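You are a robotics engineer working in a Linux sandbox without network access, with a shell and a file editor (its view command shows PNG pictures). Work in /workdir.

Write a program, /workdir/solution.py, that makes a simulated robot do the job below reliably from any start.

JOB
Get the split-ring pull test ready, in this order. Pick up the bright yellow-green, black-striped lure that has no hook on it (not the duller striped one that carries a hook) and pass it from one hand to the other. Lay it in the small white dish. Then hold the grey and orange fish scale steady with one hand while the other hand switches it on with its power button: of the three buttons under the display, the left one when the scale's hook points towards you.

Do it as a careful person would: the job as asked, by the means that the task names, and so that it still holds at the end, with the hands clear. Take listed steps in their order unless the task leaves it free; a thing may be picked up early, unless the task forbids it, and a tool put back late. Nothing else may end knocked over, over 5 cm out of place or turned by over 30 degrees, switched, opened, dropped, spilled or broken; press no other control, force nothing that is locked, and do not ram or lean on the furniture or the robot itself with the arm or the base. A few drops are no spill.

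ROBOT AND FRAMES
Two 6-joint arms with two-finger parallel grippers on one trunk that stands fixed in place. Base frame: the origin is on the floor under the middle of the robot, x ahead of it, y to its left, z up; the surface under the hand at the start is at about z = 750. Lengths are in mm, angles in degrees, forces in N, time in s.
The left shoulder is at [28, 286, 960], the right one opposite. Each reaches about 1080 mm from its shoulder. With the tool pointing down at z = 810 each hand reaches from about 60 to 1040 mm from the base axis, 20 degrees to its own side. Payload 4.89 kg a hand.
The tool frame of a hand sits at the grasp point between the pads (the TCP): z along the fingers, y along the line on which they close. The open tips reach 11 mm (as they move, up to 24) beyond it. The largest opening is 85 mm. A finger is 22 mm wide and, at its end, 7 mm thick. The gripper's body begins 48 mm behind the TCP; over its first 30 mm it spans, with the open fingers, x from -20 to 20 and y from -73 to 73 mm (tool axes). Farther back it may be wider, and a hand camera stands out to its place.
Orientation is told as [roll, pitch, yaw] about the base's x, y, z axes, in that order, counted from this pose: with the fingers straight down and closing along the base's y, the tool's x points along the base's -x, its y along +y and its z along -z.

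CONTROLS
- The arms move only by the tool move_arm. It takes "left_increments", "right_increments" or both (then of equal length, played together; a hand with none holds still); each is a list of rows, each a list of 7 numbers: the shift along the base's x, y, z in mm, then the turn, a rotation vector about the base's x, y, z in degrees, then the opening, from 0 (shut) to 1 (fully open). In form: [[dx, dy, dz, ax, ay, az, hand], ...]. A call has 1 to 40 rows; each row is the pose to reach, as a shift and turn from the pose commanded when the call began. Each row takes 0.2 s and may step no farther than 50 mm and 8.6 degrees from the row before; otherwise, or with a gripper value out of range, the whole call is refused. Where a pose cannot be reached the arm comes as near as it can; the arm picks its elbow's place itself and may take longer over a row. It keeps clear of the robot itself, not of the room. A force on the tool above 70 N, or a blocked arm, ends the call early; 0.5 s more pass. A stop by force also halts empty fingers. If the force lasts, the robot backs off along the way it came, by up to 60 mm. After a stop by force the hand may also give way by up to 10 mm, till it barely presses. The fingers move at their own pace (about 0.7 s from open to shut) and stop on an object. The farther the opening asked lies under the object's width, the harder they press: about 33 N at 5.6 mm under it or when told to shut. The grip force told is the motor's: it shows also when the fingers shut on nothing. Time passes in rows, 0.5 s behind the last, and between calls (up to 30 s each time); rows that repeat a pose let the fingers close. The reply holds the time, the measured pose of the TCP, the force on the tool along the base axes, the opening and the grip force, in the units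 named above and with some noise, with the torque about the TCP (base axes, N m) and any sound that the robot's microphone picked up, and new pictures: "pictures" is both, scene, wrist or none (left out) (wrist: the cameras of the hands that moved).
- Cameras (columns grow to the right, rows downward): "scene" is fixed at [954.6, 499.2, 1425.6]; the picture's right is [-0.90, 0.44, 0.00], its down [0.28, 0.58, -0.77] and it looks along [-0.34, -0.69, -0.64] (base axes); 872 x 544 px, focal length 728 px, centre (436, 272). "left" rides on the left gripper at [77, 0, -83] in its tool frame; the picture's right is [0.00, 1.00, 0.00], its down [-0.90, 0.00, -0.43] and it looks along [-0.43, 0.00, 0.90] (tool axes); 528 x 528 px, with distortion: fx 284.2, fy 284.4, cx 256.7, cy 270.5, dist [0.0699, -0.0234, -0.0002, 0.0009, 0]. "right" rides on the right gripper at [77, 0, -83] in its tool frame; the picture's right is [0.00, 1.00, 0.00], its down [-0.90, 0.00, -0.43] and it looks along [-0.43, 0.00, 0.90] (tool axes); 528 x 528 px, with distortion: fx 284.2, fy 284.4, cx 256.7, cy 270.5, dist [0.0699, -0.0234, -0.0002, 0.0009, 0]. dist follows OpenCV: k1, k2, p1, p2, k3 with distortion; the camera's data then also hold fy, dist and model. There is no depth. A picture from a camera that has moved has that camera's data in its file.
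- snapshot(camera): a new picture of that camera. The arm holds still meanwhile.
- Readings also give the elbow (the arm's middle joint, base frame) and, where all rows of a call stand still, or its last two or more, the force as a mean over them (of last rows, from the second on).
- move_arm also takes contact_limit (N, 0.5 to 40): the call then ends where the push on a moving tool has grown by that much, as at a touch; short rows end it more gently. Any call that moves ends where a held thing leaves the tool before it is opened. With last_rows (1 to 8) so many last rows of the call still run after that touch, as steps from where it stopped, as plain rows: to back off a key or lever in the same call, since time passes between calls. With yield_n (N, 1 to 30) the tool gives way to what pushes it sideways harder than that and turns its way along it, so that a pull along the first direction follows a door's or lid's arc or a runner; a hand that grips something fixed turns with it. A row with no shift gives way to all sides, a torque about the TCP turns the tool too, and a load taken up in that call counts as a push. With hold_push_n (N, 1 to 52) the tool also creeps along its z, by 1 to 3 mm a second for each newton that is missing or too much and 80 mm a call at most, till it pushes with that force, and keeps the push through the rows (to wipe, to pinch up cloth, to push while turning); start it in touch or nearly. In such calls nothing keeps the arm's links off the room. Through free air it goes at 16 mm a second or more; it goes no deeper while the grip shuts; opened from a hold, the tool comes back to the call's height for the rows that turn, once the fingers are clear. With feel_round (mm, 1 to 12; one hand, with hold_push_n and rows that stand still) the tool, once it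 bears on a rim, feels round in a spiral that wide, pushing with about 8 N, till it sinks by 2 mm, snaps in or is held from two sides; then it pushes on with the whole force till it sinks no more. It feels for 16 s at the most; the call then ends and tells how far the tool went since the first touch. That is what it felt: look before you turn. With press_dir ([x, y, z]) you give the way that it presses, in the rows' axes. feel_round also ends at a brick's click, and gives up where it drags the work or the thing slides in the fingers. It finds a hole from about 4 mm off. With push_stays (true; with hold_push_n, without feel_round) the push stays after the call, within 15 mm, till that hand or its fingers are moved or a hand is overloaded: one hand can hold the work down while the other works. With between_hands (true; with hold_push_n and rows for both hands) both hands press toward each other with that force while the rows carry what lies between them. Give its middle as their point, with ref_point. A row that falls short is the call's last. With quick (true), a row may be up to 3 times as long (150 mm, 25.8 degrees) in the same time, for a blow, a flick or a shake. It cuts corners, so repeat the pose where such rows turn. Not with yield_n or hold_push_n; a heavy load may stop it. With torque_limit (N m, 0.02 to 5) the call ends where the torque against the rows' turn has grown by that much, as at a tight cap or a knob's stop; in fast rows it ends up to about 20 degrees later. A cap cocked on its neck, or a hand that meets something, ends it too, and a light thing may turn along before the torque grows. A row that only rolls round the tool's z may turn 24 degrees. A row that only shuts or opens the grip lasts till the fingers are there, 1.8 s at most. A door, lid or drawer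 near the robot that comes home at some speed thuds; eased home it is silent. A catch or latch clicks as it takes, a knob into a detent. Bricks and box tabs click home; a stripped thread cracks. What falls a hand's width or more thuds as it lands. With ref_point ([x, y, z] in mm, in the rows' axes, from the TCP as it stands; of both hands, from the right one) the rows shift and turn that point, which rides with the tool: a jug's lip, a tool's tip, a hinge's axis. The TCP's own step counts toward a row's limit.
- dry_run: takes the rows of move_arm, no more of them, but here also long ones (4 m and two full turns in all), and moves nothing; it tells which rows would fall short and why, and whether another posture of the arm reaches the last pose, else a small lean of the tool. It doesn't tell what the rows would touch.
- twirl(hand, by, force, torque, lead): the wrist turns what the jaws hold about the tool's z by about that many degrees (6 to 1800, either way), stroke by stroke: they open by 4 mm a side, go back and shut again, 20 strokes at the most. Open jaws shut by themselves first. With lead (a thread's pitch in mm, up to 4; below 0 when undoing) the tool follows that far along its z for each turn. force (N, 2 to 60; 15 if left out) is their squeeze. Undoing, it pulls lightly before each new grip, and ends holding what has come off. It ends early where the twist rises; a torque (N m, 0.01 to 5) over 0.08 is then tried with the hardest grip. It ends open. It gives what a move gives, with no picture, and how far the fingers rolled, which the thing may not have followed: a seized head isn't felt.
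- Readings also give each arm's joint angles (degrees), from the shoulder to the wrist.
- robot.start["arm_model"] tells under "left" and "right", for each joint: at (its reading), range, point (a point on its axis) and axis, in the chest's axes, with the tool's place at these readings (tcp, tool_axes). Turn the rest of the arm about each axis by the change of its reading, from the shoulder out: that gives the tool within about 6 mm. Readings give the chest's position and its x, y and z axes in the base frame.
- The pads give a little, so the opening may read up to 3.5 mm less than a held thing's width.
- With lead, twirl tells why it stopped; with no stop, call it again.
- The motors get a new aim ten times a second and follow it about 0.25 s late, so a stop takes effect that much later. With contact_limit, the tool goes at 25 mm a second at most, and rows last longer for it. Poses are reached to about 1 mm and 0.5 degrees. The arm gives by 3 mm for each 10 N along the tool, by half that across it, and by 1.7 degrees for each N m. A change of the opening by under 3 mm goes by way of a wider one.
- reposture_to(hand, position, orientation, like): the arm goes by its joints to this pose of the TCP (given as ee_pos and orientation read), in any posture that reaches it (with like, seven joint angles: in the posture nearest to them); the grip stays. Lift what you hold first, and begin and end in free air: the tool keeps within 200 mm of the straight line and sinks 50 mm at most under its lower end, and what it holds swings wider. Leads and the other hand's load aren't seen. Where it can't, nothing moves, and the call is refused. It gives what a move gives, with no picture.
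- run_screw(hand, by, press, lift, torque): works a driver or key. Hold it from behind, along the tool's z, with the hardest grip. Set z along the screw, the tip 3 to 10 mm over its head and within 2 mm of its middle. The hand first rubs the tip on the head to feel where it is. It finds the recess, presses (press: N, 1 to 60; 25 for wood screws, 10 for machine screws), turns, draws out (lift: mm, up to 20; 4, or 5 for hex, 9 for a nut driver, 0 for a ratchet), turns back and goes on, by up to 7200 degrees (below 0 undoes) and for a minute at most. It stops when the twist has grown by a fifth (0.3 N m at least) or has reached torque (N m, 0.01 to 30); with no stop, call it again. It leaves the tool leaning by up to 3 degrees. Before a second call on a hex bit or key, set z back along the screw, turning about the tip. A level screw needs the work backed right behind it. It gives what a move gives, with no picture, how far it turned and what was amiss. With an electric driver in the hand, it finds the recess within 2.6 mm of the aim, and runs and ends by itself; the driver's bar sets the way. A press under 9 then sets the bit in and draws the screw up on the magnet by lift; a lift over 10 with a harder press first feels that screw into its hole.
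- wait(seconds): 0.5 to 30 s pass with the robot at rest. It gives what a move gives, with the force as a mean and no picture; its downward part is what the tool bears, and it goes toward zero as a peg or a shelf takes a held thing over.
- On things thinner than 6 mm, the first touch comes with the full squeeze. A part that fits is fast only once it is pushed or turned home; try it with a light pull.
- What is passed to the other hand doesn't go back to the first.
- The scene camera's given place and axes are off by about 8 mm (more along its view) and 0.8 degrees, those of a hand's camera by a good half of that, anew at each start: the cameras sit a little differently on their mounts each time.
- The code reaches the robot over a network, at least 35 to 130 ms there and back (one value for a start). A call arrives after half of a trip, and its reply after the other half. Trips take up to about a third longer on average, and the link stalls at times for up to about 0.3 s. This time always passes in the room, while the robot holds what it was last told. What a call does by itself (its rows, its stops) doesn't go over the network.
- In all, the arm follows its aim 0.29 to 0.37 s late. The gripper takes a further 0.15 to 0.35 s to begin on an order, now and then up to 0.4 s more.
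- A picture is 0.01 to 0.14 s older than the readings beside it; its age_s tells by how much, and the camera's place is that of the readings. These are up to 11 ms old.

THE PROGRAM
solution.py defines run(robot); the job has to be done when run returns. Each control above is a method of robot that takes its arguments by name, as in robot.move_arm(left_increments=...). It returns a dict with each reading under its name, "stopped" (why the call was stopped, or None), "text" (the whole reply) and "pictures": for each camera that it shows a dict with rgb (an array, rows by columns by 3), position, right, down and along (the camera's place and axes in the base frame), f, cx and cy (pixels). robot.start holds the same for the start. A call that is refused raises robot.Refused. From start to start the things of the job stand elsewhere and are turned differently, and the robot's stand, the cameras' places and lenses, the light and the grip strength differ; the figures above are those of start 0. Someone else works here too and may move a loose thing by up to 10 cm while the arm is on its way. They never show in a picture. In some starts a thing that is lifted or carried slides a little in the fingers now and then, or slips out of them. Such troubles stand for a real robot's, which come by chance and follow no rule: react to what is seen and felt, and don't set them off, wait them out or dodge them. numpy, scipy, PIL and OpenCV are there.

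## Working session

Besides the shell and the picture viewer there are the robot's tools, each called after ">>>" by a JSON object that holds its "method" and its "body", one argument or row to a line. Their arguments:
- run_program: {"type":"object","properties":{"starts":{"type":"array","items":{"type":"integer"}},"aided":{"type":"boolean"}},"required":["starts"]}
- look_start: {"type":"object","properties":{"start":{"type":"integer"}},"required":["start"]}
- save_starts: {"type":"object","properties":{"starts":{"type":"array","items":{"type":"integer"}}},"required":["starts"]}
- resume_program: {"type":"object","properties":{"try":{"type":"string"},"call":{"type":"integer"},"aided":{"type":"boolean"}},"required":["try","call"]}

Start 0 reads:
t: 0.0
left_ee_pos: [593.2, 156.9, 963.0]
left_orientation: [0.0, 0.0, 0.0]
left_force: [0.3, 0.4, 0.2]
left_moment: [-0.01, -0.02, 0.0]
left_finger_gap: 85.1
left_gripper_force: 0.1
left_joint angles: [13.2, 16.7, 0.0, 97.7, 114.4, 90.0, 13.2]
left_elbow: [178.3, 384.0, 1368.6]
right_ee_pos: [663.7, -360.9, 995.4]
right_orientation: [0.0, 0.0, 0.0]
right_force: [0.1, 0.3, 0.2]
right_moment: [0.01, -0.01, -0.01]
right_finger_gap: 85.3
right_gripper_force: 0.0
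right_joint angles: [-7.2, 16.6, 0.0, 92.7, 109.4, 90.0, -7.2]
right_elbow: [180.5, -428.7, 1367.6]
chest position: [-0.2, 0.1, 960.1]
chest axes: [[1.0, 0.0, 0.0], [0.0, 1.0, 0.0], [0.0, 0.0, 1.0]]
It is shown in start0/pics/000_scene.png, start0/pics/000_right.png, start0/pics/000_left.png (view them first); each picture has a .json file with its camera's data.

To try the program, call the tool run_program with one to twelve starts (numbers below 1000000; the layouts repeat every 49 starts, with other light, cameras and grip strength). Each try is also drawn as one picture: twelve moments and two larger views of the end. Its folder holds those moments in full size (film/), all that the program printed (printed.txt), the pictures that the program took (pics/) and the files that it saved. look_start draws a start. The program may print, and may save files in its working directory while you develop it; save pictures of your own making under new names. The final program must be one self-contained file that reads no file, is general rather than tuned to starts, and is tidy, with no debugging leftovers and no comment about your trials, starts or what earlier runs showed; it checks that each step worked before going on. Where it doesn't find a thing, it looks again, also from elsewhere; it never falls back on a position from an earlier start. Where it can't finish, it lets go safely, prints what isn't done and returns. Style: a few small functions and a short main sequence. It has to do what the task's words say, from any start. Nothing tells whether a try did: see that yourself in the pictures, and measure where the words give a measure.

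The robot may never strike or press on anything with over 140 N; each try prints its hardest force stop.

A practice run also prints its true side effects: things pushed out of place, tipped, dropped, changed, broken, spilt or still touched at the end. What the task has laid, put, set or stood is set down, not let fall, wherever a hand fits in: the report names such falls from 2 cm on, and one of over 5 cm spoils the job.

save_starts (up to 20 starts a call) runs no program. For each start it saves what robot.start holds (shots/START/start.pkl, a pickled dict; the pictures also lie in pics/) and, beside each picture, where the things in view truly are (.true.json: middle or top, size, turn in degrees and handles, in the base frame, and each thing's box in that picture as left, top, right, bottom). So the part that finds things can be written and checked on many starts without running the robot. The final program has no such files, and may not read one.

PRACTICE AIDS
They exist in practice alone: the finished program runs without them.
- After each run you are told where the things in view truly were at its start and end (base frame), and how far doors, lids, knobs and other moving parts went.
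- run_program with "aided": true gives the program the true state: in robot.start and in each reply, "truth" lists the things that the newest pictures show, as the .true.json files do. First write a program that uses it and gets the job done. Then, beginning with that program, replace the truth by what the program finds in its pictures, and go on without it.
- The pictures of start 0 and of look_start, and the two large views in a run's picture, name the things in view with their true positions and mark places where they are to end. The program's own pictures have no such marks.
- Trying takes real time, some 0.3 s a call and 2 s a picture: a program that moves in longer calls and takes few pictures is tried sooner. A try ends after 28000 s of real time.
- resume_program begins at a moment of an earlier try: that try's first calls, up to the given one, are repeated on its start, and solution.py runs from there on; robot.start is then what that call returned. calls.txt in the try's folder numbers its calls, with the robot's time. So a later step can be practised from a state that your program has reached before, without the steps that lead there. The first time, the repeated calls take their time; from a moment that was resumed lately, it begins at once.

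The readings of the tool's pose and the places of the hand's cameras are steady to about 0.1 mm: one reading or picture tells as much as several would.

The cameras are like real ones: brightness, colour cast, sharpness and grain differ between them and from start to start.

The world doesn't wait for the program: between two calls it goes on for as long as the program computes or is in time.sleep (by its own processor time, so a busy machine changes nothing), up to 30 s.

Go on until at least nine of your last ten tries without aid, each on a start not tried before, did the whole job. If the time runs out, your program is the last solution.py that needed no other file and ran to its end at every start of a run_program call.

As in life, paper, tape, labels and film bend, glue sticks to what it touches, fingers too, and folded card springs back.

```bash
cd /workdir; ls -laR . | head -50; cat start0/pics/*.json; nproc; free -g; python3 -c "import cv2, numpy, scipy; print(cv2.__version__, numpy.__version__, scipy.__version__)"; pip list 2>/dev/null
```

```text
.:
total 16
drwxr-xr-x  4 agent agent 4096 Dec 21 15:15 .
drwxr-xr-x 22 root  root  4096 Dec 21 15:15 ..
drwxr-xr-x  2 agent agent 4096 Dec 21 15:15 pics
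drwxr-xr-x  3 agent agent 4096 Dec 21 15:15 start0

./pics:
total 8
drwxr-xr-x 2 agent agent 4096 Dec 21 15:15 .
drwxr-xr-x 4 agent agent 4096 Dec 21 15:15 ..

./start0:
total 12
drwxr-xr-x 3 agent agent 4096 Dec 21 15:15 .
drwxr-xr-x 4 agent agent 4096 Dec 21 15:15 ..
drwxr-xr-x 2 agent agent 4096 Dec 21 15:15 pics

./start0/pics:
total 1320
drwxr-xr-x 2 agent agent   4096 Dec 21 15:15 .
drwxr-xr-x 3 agent agent   4096 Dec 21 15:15 ..
-rw-r--r-- 1 agent agent    273 Jan  1  1970 000_left.json
-rw-r--r-- 1 agent agent 321397 Jan  1  1970 000_left.png
-rw-r--r-- 1 agent agent    274 Jan  1  1970 000_right.json
-rw-r--r-- 1 agent agent 311991 Jan  1  1970 000_right.png
-rw-r--r-- 1 agent agent    195 Jan  1  1970 000_scene.json
-rw-r--r-- 1 agent agent 690878 Jan  1  1970 000_scene.png
{"position": [515.2, 156.9, 1046.2], "right": [0.0024, 1.0, 0.0002], "down": [0.9025, -0.0022, 0.4306], "along": [0.4306, -0.0008, -0.9025], "f": 284.2, "cx": 256.7, "cy": 270.5, "fy": 284.4, "dist": [0.0699, -0.0234, -0.0002, 0.0009, 0], "model": "radial", "age_s": 0.045}{"position": [587.9, -360.8, 1078.2], "right": [0.0025, 1.0, 0.0007], "down": [0.9025, -0.0026, 0.4306], "along": [0.4306, -0.0004, -0.9025], "f": 284.2, "cx": 256.7, "cy": 270.5, "fy": 284.4, "dist": [0.0699, -0.0234, -0.0002, 0.0009, 0], "model": "radial", "age_s": 0.049}{"position": [954.6, 499.2, 1425.6], "right": [-0.8985, 0.4389, 0.0], "down": [0.2822, 0.5778, -0.7659], "along": [-0.3361, -0.6881, -0.643], "f": 728.3, "cx": 436.0, "cy": 272.0, "age_s": 0.037}2
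               total        used        free      shared  buff/cache   available
Mem:               3           0           3           0           0           3
Swap:              0           0           0
4.12.0 2.3.5 1.16.1
```

View /workdir/start0/pics/000_scene.png

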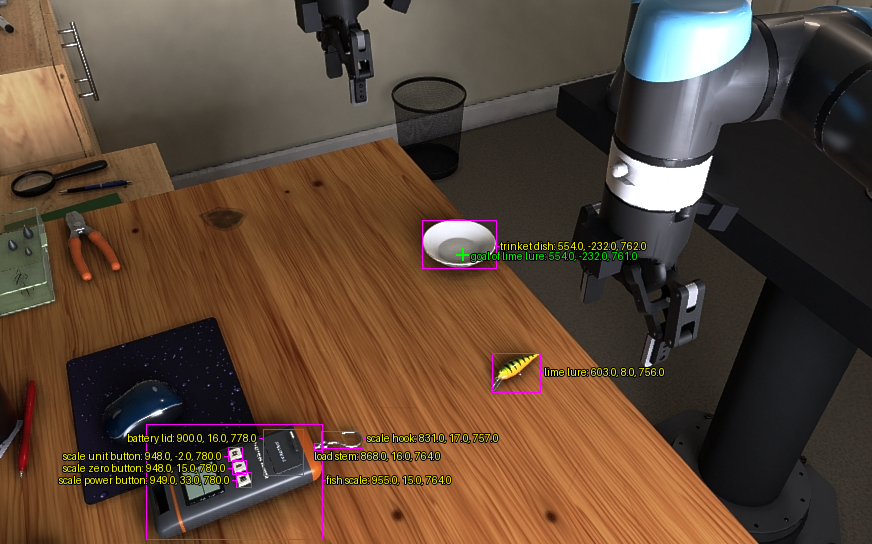

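View /workdir/start0/pics/000_right.png

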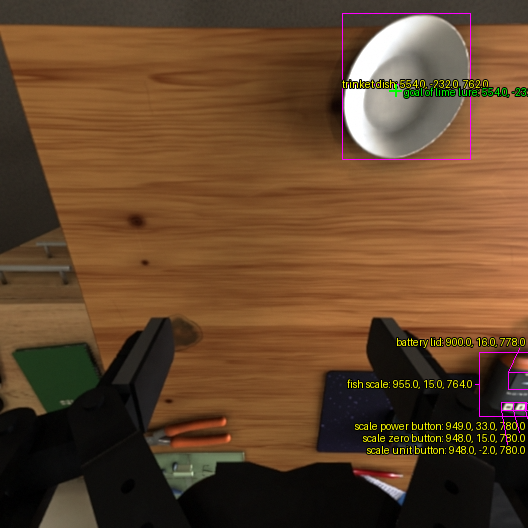

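View /workdir/start0/pics/000_left.png

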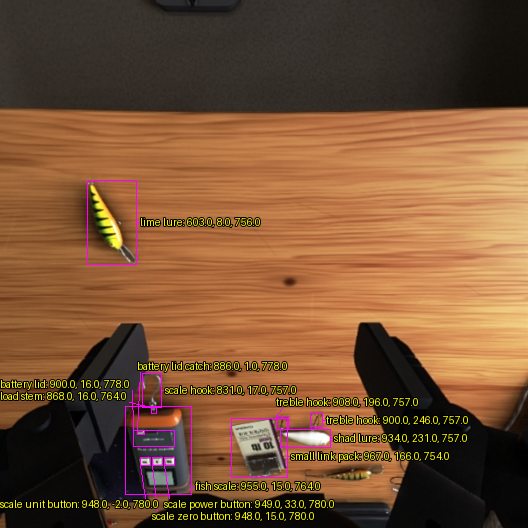

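>>> {"method": "save_starts", "body": {
  "starts": [0,1,2,3,4,5,6,7,8,9,10,11,12,13,14,15,16,17,18,19]
}}

```text
shots/0: start.pkl, pics/000_scene.true.json, pics/000_right.true.json, pics/000_left.true.json
shots/1: start.pkl, pics/000_scene.true.json, pics/000_right.true.json, pics/000_left.true.json
shots/2: start.pkl, pics/000_scene.true.json, pics/000_right.true.json, pics/000_left.true.json
shots/3: start.pkl, pics/000_scene.true.json, pics/000_right.true.json, pics/000_left.true.json
shots/4: start.pkl, pics/000_scene.true.json, pics/000_right.true.json, pics/000_left.true.json
shots/5: start.pkl, pics/000_scene.true.json, pics/000_right.true.json, pics/000_left.true.json
shots/6: start.pkl, pics/000_scene.true.json, pics/000_right.true.json, pics/000_left.true.json
shots/7: start.pkl, pics/000_scene.true.json, pics/000_right.true.json, pics/000_left.true.json
shots/8: start.pkl, pics/000_scene.true.json, pics/000_right.true.json, pics/000_left.true.json
shots/9: start.pkl, pics/000_scene.true.json, pics/000_right.true.json, pics/000_left.true.json
shots/10: start.pkl, pics/000_scene.true.json, pics/000_right.true.json, pics/000_left.true.json
shots/11: start.pkl, pics/000_scene.true.json, pics/000_right.true.json, pics/000_left.true.json
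shots/12: start.pkl, pics/000_scene.true.json, pics/000_right.true.json, pics/000_left.true.json
shots/13: start.pkl, pics/000_scene.true.json, pics/000_right.true.json, pics/000_left.true.json
shots/14: start.pkl, pics/000_scene.true.json, pics/000_right.true.json, pics/000_left.true.json
shots/15: start.pkl, pics/000_scene.true.json, pics/000_right.true.json, pics/000_left.true.json
shots/16: start.pkl, pics/000_scene.true.json, pics/000_right.true.json, pics/000_left.true.json
shots/17: start.pkl, pics/000_scene.true.json, pics/000_right.true.json, pics/000_left.true.json
shots/18: start.pkl, pics/000_scene.true.json, pics/000_right.true.json, pics/000_left.true.json
shots/19: start.pkl, pics/000_scene.true.json, pics/000_right.true.json, pics/000_left.true.json
```

>>> {"method": "save_starts", "body": {
  "starts": [20,21,22,23,24,25,26,27,28,29,30,31,32,33,34,35,36,37,38,39]
}}

```text
shots/20: start.pkl, pics/000_scene.true.json, pics/000_right.true.json, pics/000_left.true.json
shots/21: start.pkl, pics/000_scene.true.json, pics/000_right.true.json, pics/000_left.true.json
shots/22: start.pkl, pics/000_scene.true.json, pics/000_right.true.json, pics/000_left.true.json
shots/23: start.pkl, pics/000_scene.true.json, pics/000_right.true.json, pics/000_left.true.json
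shots/24: start.pkl, pics/000_scene.true.json, pics/000_right.true.json, pics/000_left.true.json
shots/25: start.pkl, pics/000_scene.true.json, pics/000_right.true.json, pics/000_left.true.json
shots/26: start.pkl, pics/000_scene.true.json, pics/000_right.true.json, pics/000_left.true.json
shots/27: start.pkl, pics/000_scene.true.json, pics/000_right.true.json, pics/000_left.true.json
shots/28: start.pkl, pics/000_scene.true.json, pics/000_right.true.json, pics/000_left.true.json
shots/29: start.pkl, pics/000_scene.true.json, pics/000_right.true.json, pics/000_left.true.json
shots/30: start.pkl, pics/000_scene.true.json, pics/000_right.true.json, pics/000_left.true.json
shots/31: start.pkl, pics/000_scene.true.json, pics/000_right.true.json, pics/000_left.true.json
shots/32: start.pkl, pics/000_scene.true.json, pics/000_right.true.json, pics/000_left.true.json
shots/33: start.pkl, pics/000_scene.true.json, pics/000_right.true.json, pics/000_left.true.json
shots/34: start.pkl, pics/000_scene.true.json, pics/000_right.true.json, pics/000_left.true.json
shots/35: start.pkl, pics/000_scene.true.json, pics/000_right.true.json, pics/000_left.true.json
shots/36: start.pkl, pics/000_scene.true.json, pics/000_right.true.json, pics/000_left.true.json
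shots/37: start.pkl, pics/000_scene.true.json, pics/000_right.true.json, pics/000_left.true.json
shots/38: start.pkl, pics/000_scene.true.json, pics/000_right.true.json, pics/000_left.true.json
shots/39: start.pkl, pics/000_scene.true.json, pics/000_right.true.json, pics/000_left.true.json
```

```bash
cd /workdir; ls -R shots/0; cat shots/0/pics/*.true.json; python3 -c "
import pickle
d=pickle.load(open('shots/0/start.pkl','rb'))
for k,v in d.items():
    if k=='pictures':
        for c,p in v.items():
            print(c,{a:(b if a!='rgb' else b.shape) for a,b in p.items()})
    else: print(k,repr(v))
"
```

```text
shots/0:
pics
start.pkl

shots/0/pics:
000_left.json
000_left.png
000_left.true.json
000_right.json
000_right.png
000_right.true.json
000_scene.json
000_scene.png
000_scene.true.json
{"time_s": 0.0, "things": [{"name": "lime lure", "centre": [603.0, 8.0, 756.0], "size": [90.0, 24.0, 13.0], "yaw": -169.0, "tilt": 1, "foot_top_z": [749.0, 763.0], "box": [87, 180, 136, 264]}, {"name": "trinket dish", "centre": [554.0, -232.0, 762.0], "size": [110.0, 110.0, 24.0], "yaw": 150.0, "tilt": 0, "foot_top_z": [750.0, 774.0]}, {"name": "fish scale", "centre": [955.0, 15.0, 764.0], "size": [72.0, 175.0, 29.0], "yaw": -91.0, "tilt": 0, "foot_top_z": [750.0, 779.0], "box": [125, 406, 191, 494]}, {"name": "scale power button", "centre": [949.0, 33.0, 780.0], "moves": "slides", "axis": [0.0, 0.0, -1.0], "now": -0.0, "shut_open": [0.0, 2.0], "box": [164, 457, 174, 465]}, {"name": "scale hook", "centre": [831.0, 17.0, 757.0], "moves": "turns", "axis": [-0.26, 0.0, 0.97], "pivot": [855.0, 16.0, 763.0], "now": -0.1, "shut_open": [-100.0, 100.0], "box": [142, 373, 161, 407]}, {"name": "load stem", "centre": [868.0, 16.0, 764.0], "moves": "slides", "axis": [-1.0, 0.01, 0.0], "now":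 -0.0, "shut_open": [-1.0, 6.0], "box": [151, 407, 156, 413]}, {"name": "treble hook", "centre": [908.0, 196.0, 757.0], "size": [24.0, 18.0, 16.0], "yaw": 175.0, "tilt": 2, "foot_top_z": [749.0, 765.0], "box": [276, 416, 288, 429]}, {"name": "treble hook", "centre": [900.0, 246.0, 757.0], "size": [24.0, 18.0, 16.0], "yaw": 170.0, "tilt": 2, "foot_top_z": [749.0, 765.0], "box": [310, 413, 322, 426]}, {"name": "battery lid catch", "centre": [886.0, 1.0, 778.0], "moves": "turns", "axis": [-0.01, -1.0, 0.0], "pivot": [885.0, 1.0, 771.0], "now": -0.0, "shut_open": [0.0, 30.0], "box": [137, 430, 144, 434]}, {"name": "battery lid", "centre": [900.0, 16.0, 778.0], "handles": [[887.0, 16.0, 782.0]], "moves": "turns", "axis": [0.01, 1.0, 0.0], "pivot": [916.0, 15.0, 779.0], "now": -0.0, "shut_open": [0.0, 120.0], "box": [133, 430, 174, 446]}, {"name": "shad lure", "centre": [934.0, 231.0, 757.0], "size": [77.0, 35.0, 13.0], "yaw": -99.0, "tilt": 0, "foot_top_z": [750.0, 763.0], "box": [280, 429, 330, 447]}, {"name": "scale zero button", "centre": [948.0, 15.0, 780.0], "moves": "slides", "axis": [0.0, 0.0, -1.0], "now": -0.0, "shut_open": [0.0, 2.0], "box": [152, 457, 162, 465]}, {"name": "scale unit button", "centre": [948.0, -2.0, 780.0], "moves": "slides", "axis": [0.0, 0.0, -1.0], "now": -0.0, "shut_open": [0.0, 2.0], "box": [140, 457, 150, 465]}, {"name": "small link pack", "centre": [967.0, 166.0, 754.0], "size": [64.0, 118.0, 9.0], "yaw": -77.0, "tilt": 0, "foot_top_z": [750.0, 759.0], "box": [231, 418, 287, 477]}]}{"time_s": 0.0, "things": [{"name": "lime lure", "centre": [603.0, 8.0, 756.0], "size": [90.0, 24.0, 13.0], "yaw": -169.0, "tilt": 1, "foot_top_z": [749.0, 763.0]}, {"name": "trinket dish", "centre": [554.0, -232.0, 762.0], "size": [110.0, 110.0, 24.0], "yaw": 150.0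, "tilt": 0, "foot_top_z": [750.0, 774.0], "box": [342, 13, 470, 159]}, {"name": "fish scale", "centre": [955.0, 15.0, 764.0], "size": [72.0, 175.0, 29.0], "yaw": -91.0, "tilt": 0, "foot_top_z": [750.0, 779.0], "box": [479, 352, 532, 416]}, {"name": "scale power button", "centre": [949.0, 33.0, 780.0], "moves": "slides", "axis": [0.0, 0.0, -1.0], "now": -0.0, "shut_open": [0.0, 2.0], "box": [525, 403, 532, 410]}, {"name": "scale hook", "centre": [831.0, 17.0, 757.0], "moves": "turns", "axis": [-0.26, 0.0, 0.97], "pivot": [855.0, 16.0, 763.0], "now": -0.1, "shut_open": [-100.0, 100.0]}, {"name": "load stem", "centre": [868.0, 16.0, 764.0], "moves": "slides", "axis": [-1.0, 0.01, 0.0], "now": -0.0, "shut_open": [-1.0, 6.0]}, {"name": "treble hook", "centre": [908.0, 196.0, 757.0], "size": [24.0, 18.0, 16.0], "yaw": 175.0, "tilt": 2, "foot_top_z": [749.0, 765.0]}, {"name": "treble hook", "centre": [900.0, 246.0, 757.0], "size": [24.0, 18.0, 16.0], "yaw": 170.0, "tilt": 2, "foot_top_z": [749.0, 765.0]}, {"name": "battery lid catch", "centre": [886.0, 1.0, 778.0], "moves": "turns", "axis": [-0.01, -1.0, 0.0], "pivot": [885.0, 1.0, 771.0], "now": -0.0, "shut_open": [0.0, 30.0]}, {"name": "battery lid", "centre": [900.0, 16.0, 778.0], "handles": [[887.0, 16.0, 782.0]], "moves": "turns", "axis": [0.01, 1.0, 0.0], "pivot": [916.0, 15.0, 779.0], "now": -0.0, "shut_open": [0.0, 120.0], "box": [508, 372, 531, 389]}, {"name": "shad lure", "centre": [934.0, 231.0, 757.0], "size": [77.0, 35.0, 13.0], "yaw": -99.0, "tilt": 0, "foot_top_z": [750.0, 763.0]}, {"name": "scale zero button", "centre": [948.0, 15.0, 780.0], "moves": "slides", "axis": [0.0, 0.0, -1.0], "now": -0.0, "shut_open": [0.0, 2.0], "box": [513, 402, 526, 410]}, {"name": "scale unit button", "centre": [948.0, -2.0, 780.0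], "moves": "slides", "axis": [0.0, 0.0, -1.0], "now": -0.0, "shut_open": [0.0, 2.0], "box": [501, 402, 513, 410]}, {"name": "small link pack", "centre": [967.0, 166.0, 754.0], "size": [64.0, 118.0, 9.0], "yaw": -77.0, "tilt": 0, "foot_top_z": [750.0, 759.0]}]}{"time_s": 0.0, "things": [{"name": "lime lure", "centre": [603.0, 8.0, 756.0], "size": [90.0, 24.0, 13.0], "yaw": -169.0, "tilt": 1, "foot_top_z": [749.0, 763.0], "box": [492, 353, 540, 392]}, {"name": "trinket dish", "centre": [554.0, -232.0, 762.0], "size": [110.0, 110.0, 24.0], "yaw": 150.0, "tilt": 0, "foot_top_z": [750.0, 774.0], "box": [422, 220, 496, 268]}, {"name": "fish scale", "centre": [955.0, 15.0, 764.0], "size": [72.0, 175.0, 29.0], "yaw": -91.0, "tilt": 0, "foot_top_z": [750.0, 779.0], "box": [146, 424, 322, 539]}, {"name": "scale power button", "centre": [949.0, 33.0, 780.0], "moves": "slides", "axis": [0.0, 0.0, -1.0], "now": -0.0, "shut_open": [0.0, 2.0], "box": [236, 472, 251, 487]}, {"name": "scale hook", "centre": [831.0, 17.0, 757.0], "moves": "turns", "axis": [-0.26, 0.0, 0.97], "pivot": [855.0, 16.0, 763.0], "now": -0.1, "shut_open": [-100.0, 100.0], "box": [321, 431, 363, 448]}, {"name": "load stem", "centre": [868.0, 16.0, 764.0], "moves": "slides", "axis": [-1.0, 0.01, 0.0], "now": -0.0, "shut_open": [-1.0, 6.0], "box": [314, 443, 321, 450]}, {"name": "treble hook", "centre": [908.0, 196.0, 757.0], "size": [24.0, 18.0, 16.0], "yaw": 175.0, "tilt": 2, "foot_top_z": [749.0, 765.0]}, {"name": "treble hook", "centre": [900.0, 246.0, 757.0], "size": [24.0, 18.0, 16.0], "yaw": 170.0, "tilt": 2, "foot_top_z": [749.0, 765.0]}, {"name": "battery lid catch", "centre": [886.0, 1.0, 778.0], "moves": "turns", "axis": [-0.01, -1.0, 0.0], "pivot": [885.0, 1.0, 771.0], "now": -0.0, "shut_open": [0.0, 30.0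]}, {"name": "battery lid", "centre": [900.0, 16.0, 778.0], "handles": [[887.0, 16.0, 782.0]], "moves": "turns", "axis": [0.01, 1.0, 0.0], "pivot": [916.0, 15.0, 779.0], "now": -0.0, "shut_open": [0.0, 120.0], "box": [263, 429, 303, 475]}, {"name": "shad lure", "centre": [934.0, 231.0, 757.0], "size": [77.0, 35.0, 13.0], "yaw": -99.0, "tilt": 0, "foot_top_z": [750.0, 763.0]}, {"name": "scale zero button", "centre": [948.0, 15.0, 780.0], "moves": "slides", "axis": [0.0, 0.0, -1.0], "now": -0.0, "shut_open": [0.0, 2.0], "box": [232, 460, 246, 474]}, {"name": "scale unit button", "centre": [948.0, -2.0, 780.0], "moves": "slides", "axis": [0.0, 0.0, -1.0], "now": -0.0, "shut_open": [0.0, 2.0], "box": [228, 447, 242, 461]}, {"name": "small link pack", "centre": [967.0, 166.0, 754.0], "size": [64.0, 118.0, 9.0], "yaw": -77.0, "tilt": 0, "foot_top_z": [750.0, 759.0]}]}stopped None
text 't: 0.0\nleft_ee_pos: [593.2, 156.9, 963.0]\nleft_orientation: [0.0, 0.0, 0.0]\nleft_force: [0.3, 0.4, 0.2]\nleft_moment: [-0.01, -0.02, 0.0]\nleft_finger_gap: 85.1\nleft_gripper_force: 0.1\nleft_joint angles: [13.2, 16.7, 0.0, 97.7, 114.4, 90.0, 13.2]\nleft_elbow: [178.3, 384.0, 1368.6]\nright_ee_pos: [663.7, -360.9, 995.4]\nright_orientation: [0.0, 0.0, 0.0]\nright_force: [0.1, 0.3, 0.2]\nright_moment: [0.01, -0.01, -0.01]\nright_finger_gap: 85.3\nright_gripper_force: 0.0\nright_joint angles: [-7.2, 16.6, 0.0, 92.7, 109.4, 90.0, -7.2]\nright_elbow: [180.5, -428.7, 1367.6]\nchest position: [-0.2, 0.1, 960.1]\nchest axes: [[1.0, 0.0, 0.0], [0.0, 1.0, 0.0], [0.0, 0.0, 1.0]]'
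t 0.0
left_ee_pos [593.2, 156.9, 963.0]
left_orientation [0.0, 0.0, 0.0]
left_force [0.3, 0.4, 0.2]
left_moment [-0.01, -0.02, 0.0]
left_finger_gap 85.1
left_gripper_force 0.1
left_joint angles [13.2, 16.7, 0.0, 97.7, 114.4, 90.0, 13.2]
left_elbow [178.3, 384.0, 1368.6]
right_ee_pos [663.7, -360.9, 995.4]
right_orientation [0.0, 0.0, 0.0]
right_force [0.1, 0.3, 0.2]
right_moment [0.01, -0.01, -0.01]
right_finger_gap 85.3
right_gripper_force 0.0
right_joint angles [-7.2, 16.6, 0.0, 92.7, 109.4, 90.0, -7.2]
right_elbow [180.5, -428.7, 1367.6]
chest position [-0.2, 0.1, 960.1]
chest axes [[1.0, 0.0, 0.0], [0.0, 1.0, 0.0], [0.0, 0.0, 1.0]]
scene {'position': array([ 954.6,  499.2, 1425.6]), 'right': array([-0.8985,  0.4389,  0.    ]), 'down': array([ 0.2822,  0.5778, -0.7659]), 'along': array([-0.3361, -0.6881, -0.643 ]), 'f': 728.3, 'cx': 436.0, 'cy': 272.0, 'age_s': 0.037, 'rgb': (544, 872, 3)}
right {'position': array([ 587.9, -360.8, 1078.2]), 'right': array([2.5e-03, 1.0e+00, 7.0e-04]), 'down': array([ 0.9025, -0.0026,  0.4306]), 'along': array([ 4.306e-01, -4.000e-04, -9.025e-01]), 'f': 284.2, 'cx': 256.7, 'cy': 270.5, 'fy': 284.4, 'dist': array([ 0.0699, -0.0234, -0.0002,  0.0009,  0.    ]), 'model': 'radial', 'age_s': 0.049, 'rgb': (528, 528, 3)}
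left {'position': array([ 515.2,  156.9, 1046.2]), 'right': array([2.4e-03, 1.0e+00, 2.0e-04]), 'down': array([ 0.9025, -0.0022,  0.4306]), 'along': array([ 4.306e-01, -8.000e-04, -9.025e-01]), 'f': 284.2, 'cx': 256.7, 'cy': 270.5, 'fy': 284.4, 'dist': array([ 0.0699, -0.0234, -0.0002,  0.0009,  0.    ]), 'model': 'radial', 'age_s': 0.045, 'rgb': (528, 528, 3)}
arm_model {'left': {'at': [13.25, 16.7, 0.0, 97.71, 114.42, 89.97, 13.25], 'range': [[-170.0, 170.0], [-95.0, 112.0], [0.0, 0.0], [2.0, 164.0], [-66.0, 273.0], [-170.0, 170.0], [-175.0, 175.0]], 'point': [[60.0, 420.0, 0.0], [28.4, 285.7, 0.0], [28.4, 285.7, 0.0], [177.3, 385.2, 407.1], [524.8, 303.4, 245.0], [495.7, 179.8, 245.0], [593.0, 156.8, 145.1]], 'axis': [[0.0, 0.0, -1.0], [0.2291, 0.9734, 0.0], [0.0, 0.0, 0.0], [0.2291, 0.9734, 0.0], [-0.2291, -0.9734, 0.0], [0.9734, -0.2291, 0.0001], [0.0001, 0.0005, 1.0]], 'slides': [False, False, False, False, False, False, False], 'tcp': [593.0, 156.8, 3.0], 'tool_axes': [[-1.0, 0.0, 0.0001], [0.0, 1.0, -0.0005], [-0.0001, -0.0005, -1.0]]}, 'right': {'at': [-7.16, 16.65, 0.0, 92.72, 109.37, 90.0, -7.15], 'range': [[-170.0, 170.0], [-95.0, 112.0], [0.0, 0.0], [2.0, 164.0], [-66.0, 273.0], [-170.0, 170.0], [-175.0, 175.0]], 'point': [[60.0, -420.0, 0.0], [77.2, -283.1, 0.0], [77.2, -283.1, 0.0], [181.7, -428.2, 407.2], [548.6, -474.3, 277.2], [564.4, -348.3, 277.2], [663.7, -360.8, 177.2]], 'axis': [[0.0, 0.0, 1.0], [0.1246, 0.9922, 0.0], [0.0, 0.0, 0.0], [0.1246, 0.9922, 0.0], [-0.1246, -0.9922, 0.0], [-0.9922, 0.1246, 0.0], [0.0, 0.0, -1.0]], 'slides': [False, False, False, False, False, False, False], 'tcp': [663.7, -360.8, 35.2], 'tool_axes': [[-1.0, 0.0001, 0.0], [0.0001, 1.0, 0.0], [0.0, 0.0, -1.0]]}}
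```

>>> {"method": "save_starts", "body": {
  "starts": [40,41,42,43,44,45,46,47,48]
}}

```text
shots/40: start.pkl, pics/000_scene.true.json, pics/000_right.true.json, pics/000_left.true.json
shots/41: start.pkl, pics/000_scene.true.json, pics/000_right.true.json, pics/000_left.true.json
shots/42: start.pkl, pics/000_scene.true.json, pics/000_right.true.json, pics/000_left.true.json
shots/43: start.pkl, pics/000_scene.true.json, pics/000_right.true.json, pics/000_left.true.json
shots/44: start.pkl, pics/000_scene.true.json, pics/000_right.true.json, pics/000_left.true.json
shots/45: start.pkl, pics/000_scene.true.json, pics/000_right.true.json, pics/000_left.true.json
shots/46: start.pkl, pics/000_scene.true.json, pics/000_right.true.json, pics/000_left.true.json
shots/47: start.pkl, pics/000_scene.true.json, pics/000_right.true.json, pics/000_left.true.json
shots/48: start.pkl, pics/000_scene.true.json, pics/000_right.true.json, pics/000_left.true.json
```

```bash
cd /workdir; mkdir -p dev; cat > dev/summ.py <<'E'
import pickle,json,glob,numpy as np
for s in range(49):
    try: d=pickle.load(open(f'shots/{s}/start.pkl','rb'))
    except: continue
    T={}
    for c in ['scene','left','right']:
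        for t in json.load(open(f'shots/{s}/pics/000_{c}.true.json'))['things']:
            e=T.setdefault(t['name'],dict(t,seen=''))
            if 'box' in t: e['seen']+=c[0]
    def f(n):
        if n not in T: return n[:5]+' -'
        t=T[n]; return f"{n[:5]} {[int(x) for x in t['centre']]} {t.get('yaw')} {t['seen']}"
    print(s,f('lime lure'),'|',f('trinket dish'),'|',f('fish scale'),'|',f('scale power button'),'|L',np.round(d['left_ee_pos']).astype(int),'R',np.round(d['right_ee_pos']).astype(int),'S',np.round(d['scene']['position']).astype(int))
E
python3 dev/summ.py
```

```text
Traceback (most recent call last):
  File "/workdir/dev/summ.py", line 13, in <module>
    print(s,f('lime lure'),'|',f('trinket dish'),'|',f('fish scale'),'|',f('scale power button'),'|L',np.round(d['left_ee_pos']).astype(int),'R',np.round(d['right_ee_pos']).astype(int),'S',np.round(d['scene']['position']).astype(int))
                                                                                                                                                                                                      ~^^^^^^^^^
KeyError: 'scene'
```

```bash
cd /workdir; python3 -c "
import pickle
d=pickle.load(open('shots/1/start.pkl','rb'))
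print(list(d.keys()))"; sed -i "s/d\['scene'\]/d['pictures']['scene']/" dev/summ.py; python3 dev/summ.py
```

```text
['stopped', 'text', 't', 'left_ee_pos', 'left_orientation', 'left_force', 'left_moment', 'left_finger_gap', 'left_gripper_force', 'left_joint angles', 'left_elbow', 'right_ee_pos', 'right_orientation', 'right_force', 'right_moment', 'right_finger_gap', 'right_gripper_force', 'right_joint angles', 'right_elbow', 'chest position', 'chest axes', 'pictures', 'arm_model']
0 lime  [603, 8, 756] -169.0 sl | trink [554, -232, 762] 150.0 sr | fish  [955, 15, 764] -91.0 slr | scale [949, 33, 780] None slr |L [593 157 963] R [ 664 -361  995] S [ 955  499 1426]
1 lime  [570, 137, 756] 154.0 sl | trink [612, -113, 762] -73.0 sr | fish  [955, -85, 764] -91.0 slr | scale [948, -68, 780] None sl |L [675 242 987] R [ 617 -258 1047] S [1650 -226 1577]
2 lime  [758, 248, 756] -86.0 sl | trink [732, -211, 762] -92.0 sr | fish  [929, 0, 764] -65.0 slr | scale [915, 13, 780] None s |L [ 543  283 1064] R [ 582 -200 1010] S [1054  500 1492]
3 lime  [680, 80, 756] 6.0 sl | trink [705, -304, 762] -167.0 sr | fish  [935, 34, 764] -103.0 slr | scale [932, 52, 780] None sl |L [522 206 979] R [ 600 -294 1015] S [ 896  367 1557]
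4 lime  [539, 182, 756] 157.0 sl | trink [737, -66, 762] 143.0 slr | fish  [999, 77, 764] -87.0 slr | scale [991, 94, 780] None s |L [ 651  342 1059] R [ 602 -225 1057] S [1098 -223 1621]
5 lime  [575, 130, 756] -179.0 sl | trink [544, -287, 762] -87.0 sr | fish  [905, -85, 764] -91.0 slr | scale [898, -68, 780] None s |L [ 639  186 1014] R [ 561 -315 1056] S [1087 -306 1600]
6 lime  [692, 140, 756] 15.0 sl | trink [710, -83, 762] 122.0 sr | fish  [910, 65, 764] -103.0 slr | scale [907, 84, 780] None sr |L [617 313 956] R [ 620 -226 1009] S [1135 -415 1353]
7 lime  [571, -4, 756] 149.0 slr | trink [738, -86, 762] -13.0 slr | fish  [946, -25, 764] -90.0 slr | scale [940, -8, 780] None sl |L [ 533  172 1000] R [ 543 -280 1058] S [1242  -18 1512]
8 lime  [764, 327, 756] -155.0 sl | trink [615, -88, 762] 4.0 slr | fish  [955, -35, 764] -91.0 slr | scale [948, -18, 780] None s |L [ 593  276 1033] R [ 696 -252 1008] S [1363  336 1325]
9 lime  [719, -45, 756] -127.0 slr | trink [551, -264, 762] -104.0 sr | fish  [955, -35, 764] -91.0 slr | scale [948, -18, 780] None s |L [ 617  230 1040] R [ 573 -331  972] S [1199 -151 1596]
10 lime  [582, -2, 756] -160.0 sl | trink [756, -360, 762] -160.0 sr | fish  [990, -38, 764] -89.0 slr | scale [983, -21, 780] None sl |L [ 541  148 1008] R [ 710 -376  958] S [1251  -45 1572]
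11 lime  [685, -40, 756] 33.0 slr | trink [704, -372, 762] 39.0 sr | fish  [942, -16, 764] -98.0 slr | scale [938, 3, 780] None sl |L [538 156 994] R [ 555 -348 1062] S [1214 -595 1388]
12 lime  [558, 26, 756] -135.0 slr | trink [740, -80, 762] 113.0 slr | fish  [976, 1, 764] -94.0 slr | scale [970, 19, 780] None sr |L [682 207 966] R [ 533 -174 1038] S [1339 -295 1356]
13 lime  [657, 141, 756] -52.0 slr | trink [745, -100, 762] 77.0 slr | fish  [1005, -35, 764] -91.0 slr | scale [998, -18, 780] None sr |L [668 226 968] R [ 586 -225 1026] S [1474  -19 1303]
14 lime  [641, 314, 756] -18.0 sl | trink [710, -84, 762] 87.0 slr | fish  [977, 7, 764] -102.0 slr | scale [975, 25, 780] None sr |L [534 289 988] R [ 538 -158 1063] S [1236 -454 1323]
15 lime  [685, 282, 756] 19.0 sl | trink [792, -375, 762] -35.0 sr | fish  [1001, 8, 764] -106.0 slr | scale [1000, 27, 780] None sr |L [662 268 957] R [ 524 -200 1053] S [1412 -600 1894]
16 lime  [643, 287, 756] 129.0 sl | trink [582, -90, 762] -175.0 sr | fish  [990, 16, 764] -101.0 slr | scale [987, 34, 780] None slr |L [ 673  387 1025] R [ 523 -201 1010] S [1264 -196 1531]
17 lime  [586, -44, 756] -41.0 sl | trink [708, -240, 762] -21.0 sr | fish  [1044, -55, 764] -111.0 slr | scale [1045, -36, 780] None sl |L [621 169 986] R [ 725 -320  992] S [1033  375 1593]
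18 lime  [601, 166, 756] -54.0 sl | trink [604, -222, 762] -32.0 sr | fish  [1005, -35, 764] -91.0 slr | scale [998, -18, 780] None sl |L [ 543  242 1038] R [ 649 -269 1020] S [1368 -138 1491]
19 lime  [711, 301, 756] 168.0 sl | trink [598, -137, 762] 22.0 sr | fish  [955, -35, 764] -91.0 slr | scale [948, -18, 780] None slr |L [687 305 982] R [ 642 -175  988] S [1405  120 1388]
20 lime  [696, 141, 756] 107.0 sl | trink [650, -184, 762] 169.0 slr | fish  [905, 15, 764] -91.0 slr | scale [899, 32, 780] None slr |L [534 171 997] R [ 613 -327 1017] S [ 817 -682 1383]
21 lime  [795, 260, 756] -128.0 sl | trink [767, -63, 762] -84.0 slr | fish  [1005, -85, 764] -91.0 slr | scale [999, -67, 780] None sr |L [ 582  300 1018] R [ 714 -359  960] S [1455   -8 1461]
22 lime  [603, 48, 756] 59.0 sl | trink [551, -241, 762] -169.0 sr | fish  [935, 32, 764] -98.0 slr | scale [931, 51, 780] None slr |L [ 567  254 1019] R [ 680 -291 1036] S [ 995  392 1603]
23 lime  [705, 271, 756] 148.0 sl | trink [601, 15, 762] 72.0 slr | fish  [1005, -35, 764] -91.0 sr | scale [998, -18, 780] None sr |L [627 256 974] R [ 589 -208 1012] S [1259  -34 1572]
24 lime  [740, 97, 756] -35.0 slr | trink [753, -252, 762] -133.0 sr | fish  [937, 48, 764] -95.0 slr | scale [932, 66, 780] None s |L [663 351 980] R [ 559 -297  997] S [ 927 -448 1573]
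25 lime  [682, 102, 756] 23.0 slr | trink [717, -356, 762] -74.0 sr | fish  [1005, -35, 764] -91.0 slr | scale [998, -18, 780] None sr |L [ 650  207 1056] R [ 576 -255 1018] S [1494 -119 1357]
26 lime  [478, 165, 756] 135.0 sl | trink [661, 23, 762] -107.0 slr | fish  [882, -41, 764] -109.0 slr | scale [882, -22, 780] None s |L [ 584  233 1009] R [ 634 -257 1039] S [1224 -434 1332]
27 lime  [611, -28, 756] 123.0 slr | trink [741, -17, 762] 97.0 slr | fish  [955, -35, 764] -91.0 slr | scale [948, -18, 780] None s |L [638 242 976] R [ 617 -219 1053] S [1295  267 1414]
28 lime  [781, 35, 756] 42.0 slr | trink [656, -232, 762] 31.0 slr | fish  [1032, -48, 764] -82.0 slr | scale [1023, -31, 780] None sl |L [ 534  169 1064] R [ 650 -295  986] S [1242 -294 1570]
29 lime  [748, 130, 756] 141.0 sl | trink [601, -256, 762] 170.0 sr | fish  [955, -85, 764] -91.0 slr | scale [948, -68, 780] None slr |L [ 545  132 1019] R [ 688 -340 1044] S [1192  334 1433]
30 lime  [682, -32, 756] 103.0 slr | trink [566, -149, 762] 144.0 slr | fish  [905, -85, 764] -91.0 slr | scale [899, -67, 780] None slr |L [549 116 987] R [ 619 -365  978] S [1056  375 1400]
31 lime  [692, -81, 756] 79.0 slr | trink [620, -302, 762] 173.0 slr | fish  [1005, -35, 764] -91.0 slr | scale [998, -18, 780] None sl |L [ 549  116 1049] R [ 626 -450 1036] S [1387 -155 1436]
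32 lime  [763, 188, 756] 124.0 slr | trink [773, 33, 762] -135.0 slr | fish  [1033, 11, 764] -88.0 slr | scale [1026, 29, 780] None slr |L [ 550  233 1050] R [ 631 -194  985] S [1173 -365 1530]
33 lime  [763, 198, 756] -96.0 sl | trink [685, -121, 762] -108.0 sr | fish  [1005, -35, 764] -91.0 slr | scale [998, -18, 780] None s |L [673 343 990] R [ 716 -318  984] S [ 979 -612 1384]
34 lime  [750, 174, 756] 116.0 sl | trink [654, -366, 762] -177.0 sr | fish  [955, -35, 764] -91.0 slr | scale [948, -18, 780] None s |L [ 613  243 1022] R [ 650 -316 1039] S [1611 -427 1670]
35 lime  [596, 102, 756] 104.0 slr | trink [725, 39, 762] 80.0 slr | fish  [1005, -85, 764] -91.0 slr | scale [998, -68, 780] None sr |L [ 633  282 1026] R [ 507 -238 1035] S [1198 -440 1464]
36 lime  [480, 317, 756] 58.0 sl | trink [586, -29, 762] -42.0 slr | fish  [905, 15, 764] -91.0 slr | scale [899, 32, 780] None s |L [ 566  321 1005] R [ 525 -196 1056] S [1135 -336 1490]
37 lime  [787, -82, 756] 81.0 slr | trink [664, -323, 762] 90.0 sr | fish  [1005, -85, 764] -91.0 slr | scale [999, -67, 780] None s |L [ 578  170 1035] R [ 637 -400  987] S [ 947  412 1529]
38 lime  [512, 56, 756] -149.0 slr | trink [522, -123, 762] -153.0 slr | fish  [905, 15, 764] -91.0 slr | scale [899, 32, 780] None sl |L [ 566  208 1018] R [ 522 -205 1019] S [1275  298 1341]
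39 lime  [653, -39, 756] -63.0 sl | trink [704, -240, 762] -36.0 sr | fish  [955, -35, 764] -91.0 slr | scale [949, -17, 780] None sl |L [ 571  223 1034] R [ 613 -400 1001] S [1285 -229 1478]
40 lime  [571, 186, 756] 5.0 sl | trink [668, -334, 762] 150.0 sr | fish  [955, -35, 764] -91.0 slr | scale [948, -18, 780] None slr |L [ 612  183 1064] R [ 719 -307 1006] S [1279 -520 1481]
41 lime  [574, 220, 756] -56.0 sl | trink [724, -132, 762] -98.0 slr | fish  [955, -35, 764] -91.0 slr | scale [948, -18, 780] None slr |L [531 179 956] R [ 526 -194 1038] S [1160  165 1611]
42 lime  [690, -34, 756] 4.0 slr | trink [596, -135, 762] 101.0 slr | fish  [955, 15, 764] -91.0 slr | scale [949, 32, 780] None sl |L [ 562  216 1049] R [ 620 -328 1009] S [1165 -169 1571]
43 lime  [767, 257, 756] 170.0 sl | trink [558, -220, 762] 76.0 sr | fish  [955, -35, 764] -91.0 slr | scale [948, -18, 780] None sr |L [ 600  233 1059] R [ 532 -178 1005] S [1207 -122 1603]
44 lime  [613, 293, 756] -162.0 sl | trink [682, 47, 762] -114.0 slr | fish  [966, -6, 764] -115.0 sr | scale [967, 12, 780] None s |L [ 531  345 1023] R [ 654 -246 1036] S [1337  404 1387]
45 lime  [748, 349, 756] 29.0 sl | trink [663, -7, 762] -4.0 sr | fish  [1005, 15, 764] -91.0 slr | scale [999, 32, 780] None slr |L [ 698  369 1044] R [ 530 -184  967] S [1140 -202 1578]
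46 lime  [639, -2, 756] 86.0 slr | trink [585, -291, 762] -14.0 sr | fish  [955, -35, 764] -91.0 slr | scale [948, -18, 780] None sl |L [ 544  134 1040] R [ 567 -356 1018] S [1352 -325 1382]
47 lime  [532, 256, 756] -86.0 sl | trink [523, 60, 762] -14.0 slr | fish  [890, -4, 764] -85.0 slr | scale [882, 13, 780] None sr |L [ 594  267 1040] R [ 535 -166  998] S [1644  -99 1502]
48 lime  [633, 74, 756] -6.0 sl | trink [610, -275, 762] 1.0 sr | fish  [933, -22, 764] -87.0 slr | scale [925, -5, 780] None sl |L [543 138 978] R [ 594 -287  994] S [ 882  599 1309]
```

```bash
cd /workdir; cat > dev/mont.py <<'E'
import pickle,sys,cv2,numpy as np
def load(s): return pickle.load(open(f'shots/{s}/start.pkl','rb'))
for k,rng in enumerate([range(0,12),range(12,24),range(24,36),range(36,48)]):
    ims=[]
    for s in rng:
        im=load(s)['pictures']['scene']['rgb'][:,:,::-1].copy()
        im=cv2.resize(im,(654,408),interpolation=cv2.INTER_AREA)
        cv2.putText(im,str(s),(5,25),0,0.8,(0,255,255),2)
        ims.append(im)
    cv2.imwrite(f'dev/m{k}.png',np.vstack([np.hstack(ims[i:i+3]) for i in range(0,12,3)]))
E
python3 dev/mont.py
```

```text
(no output)
```

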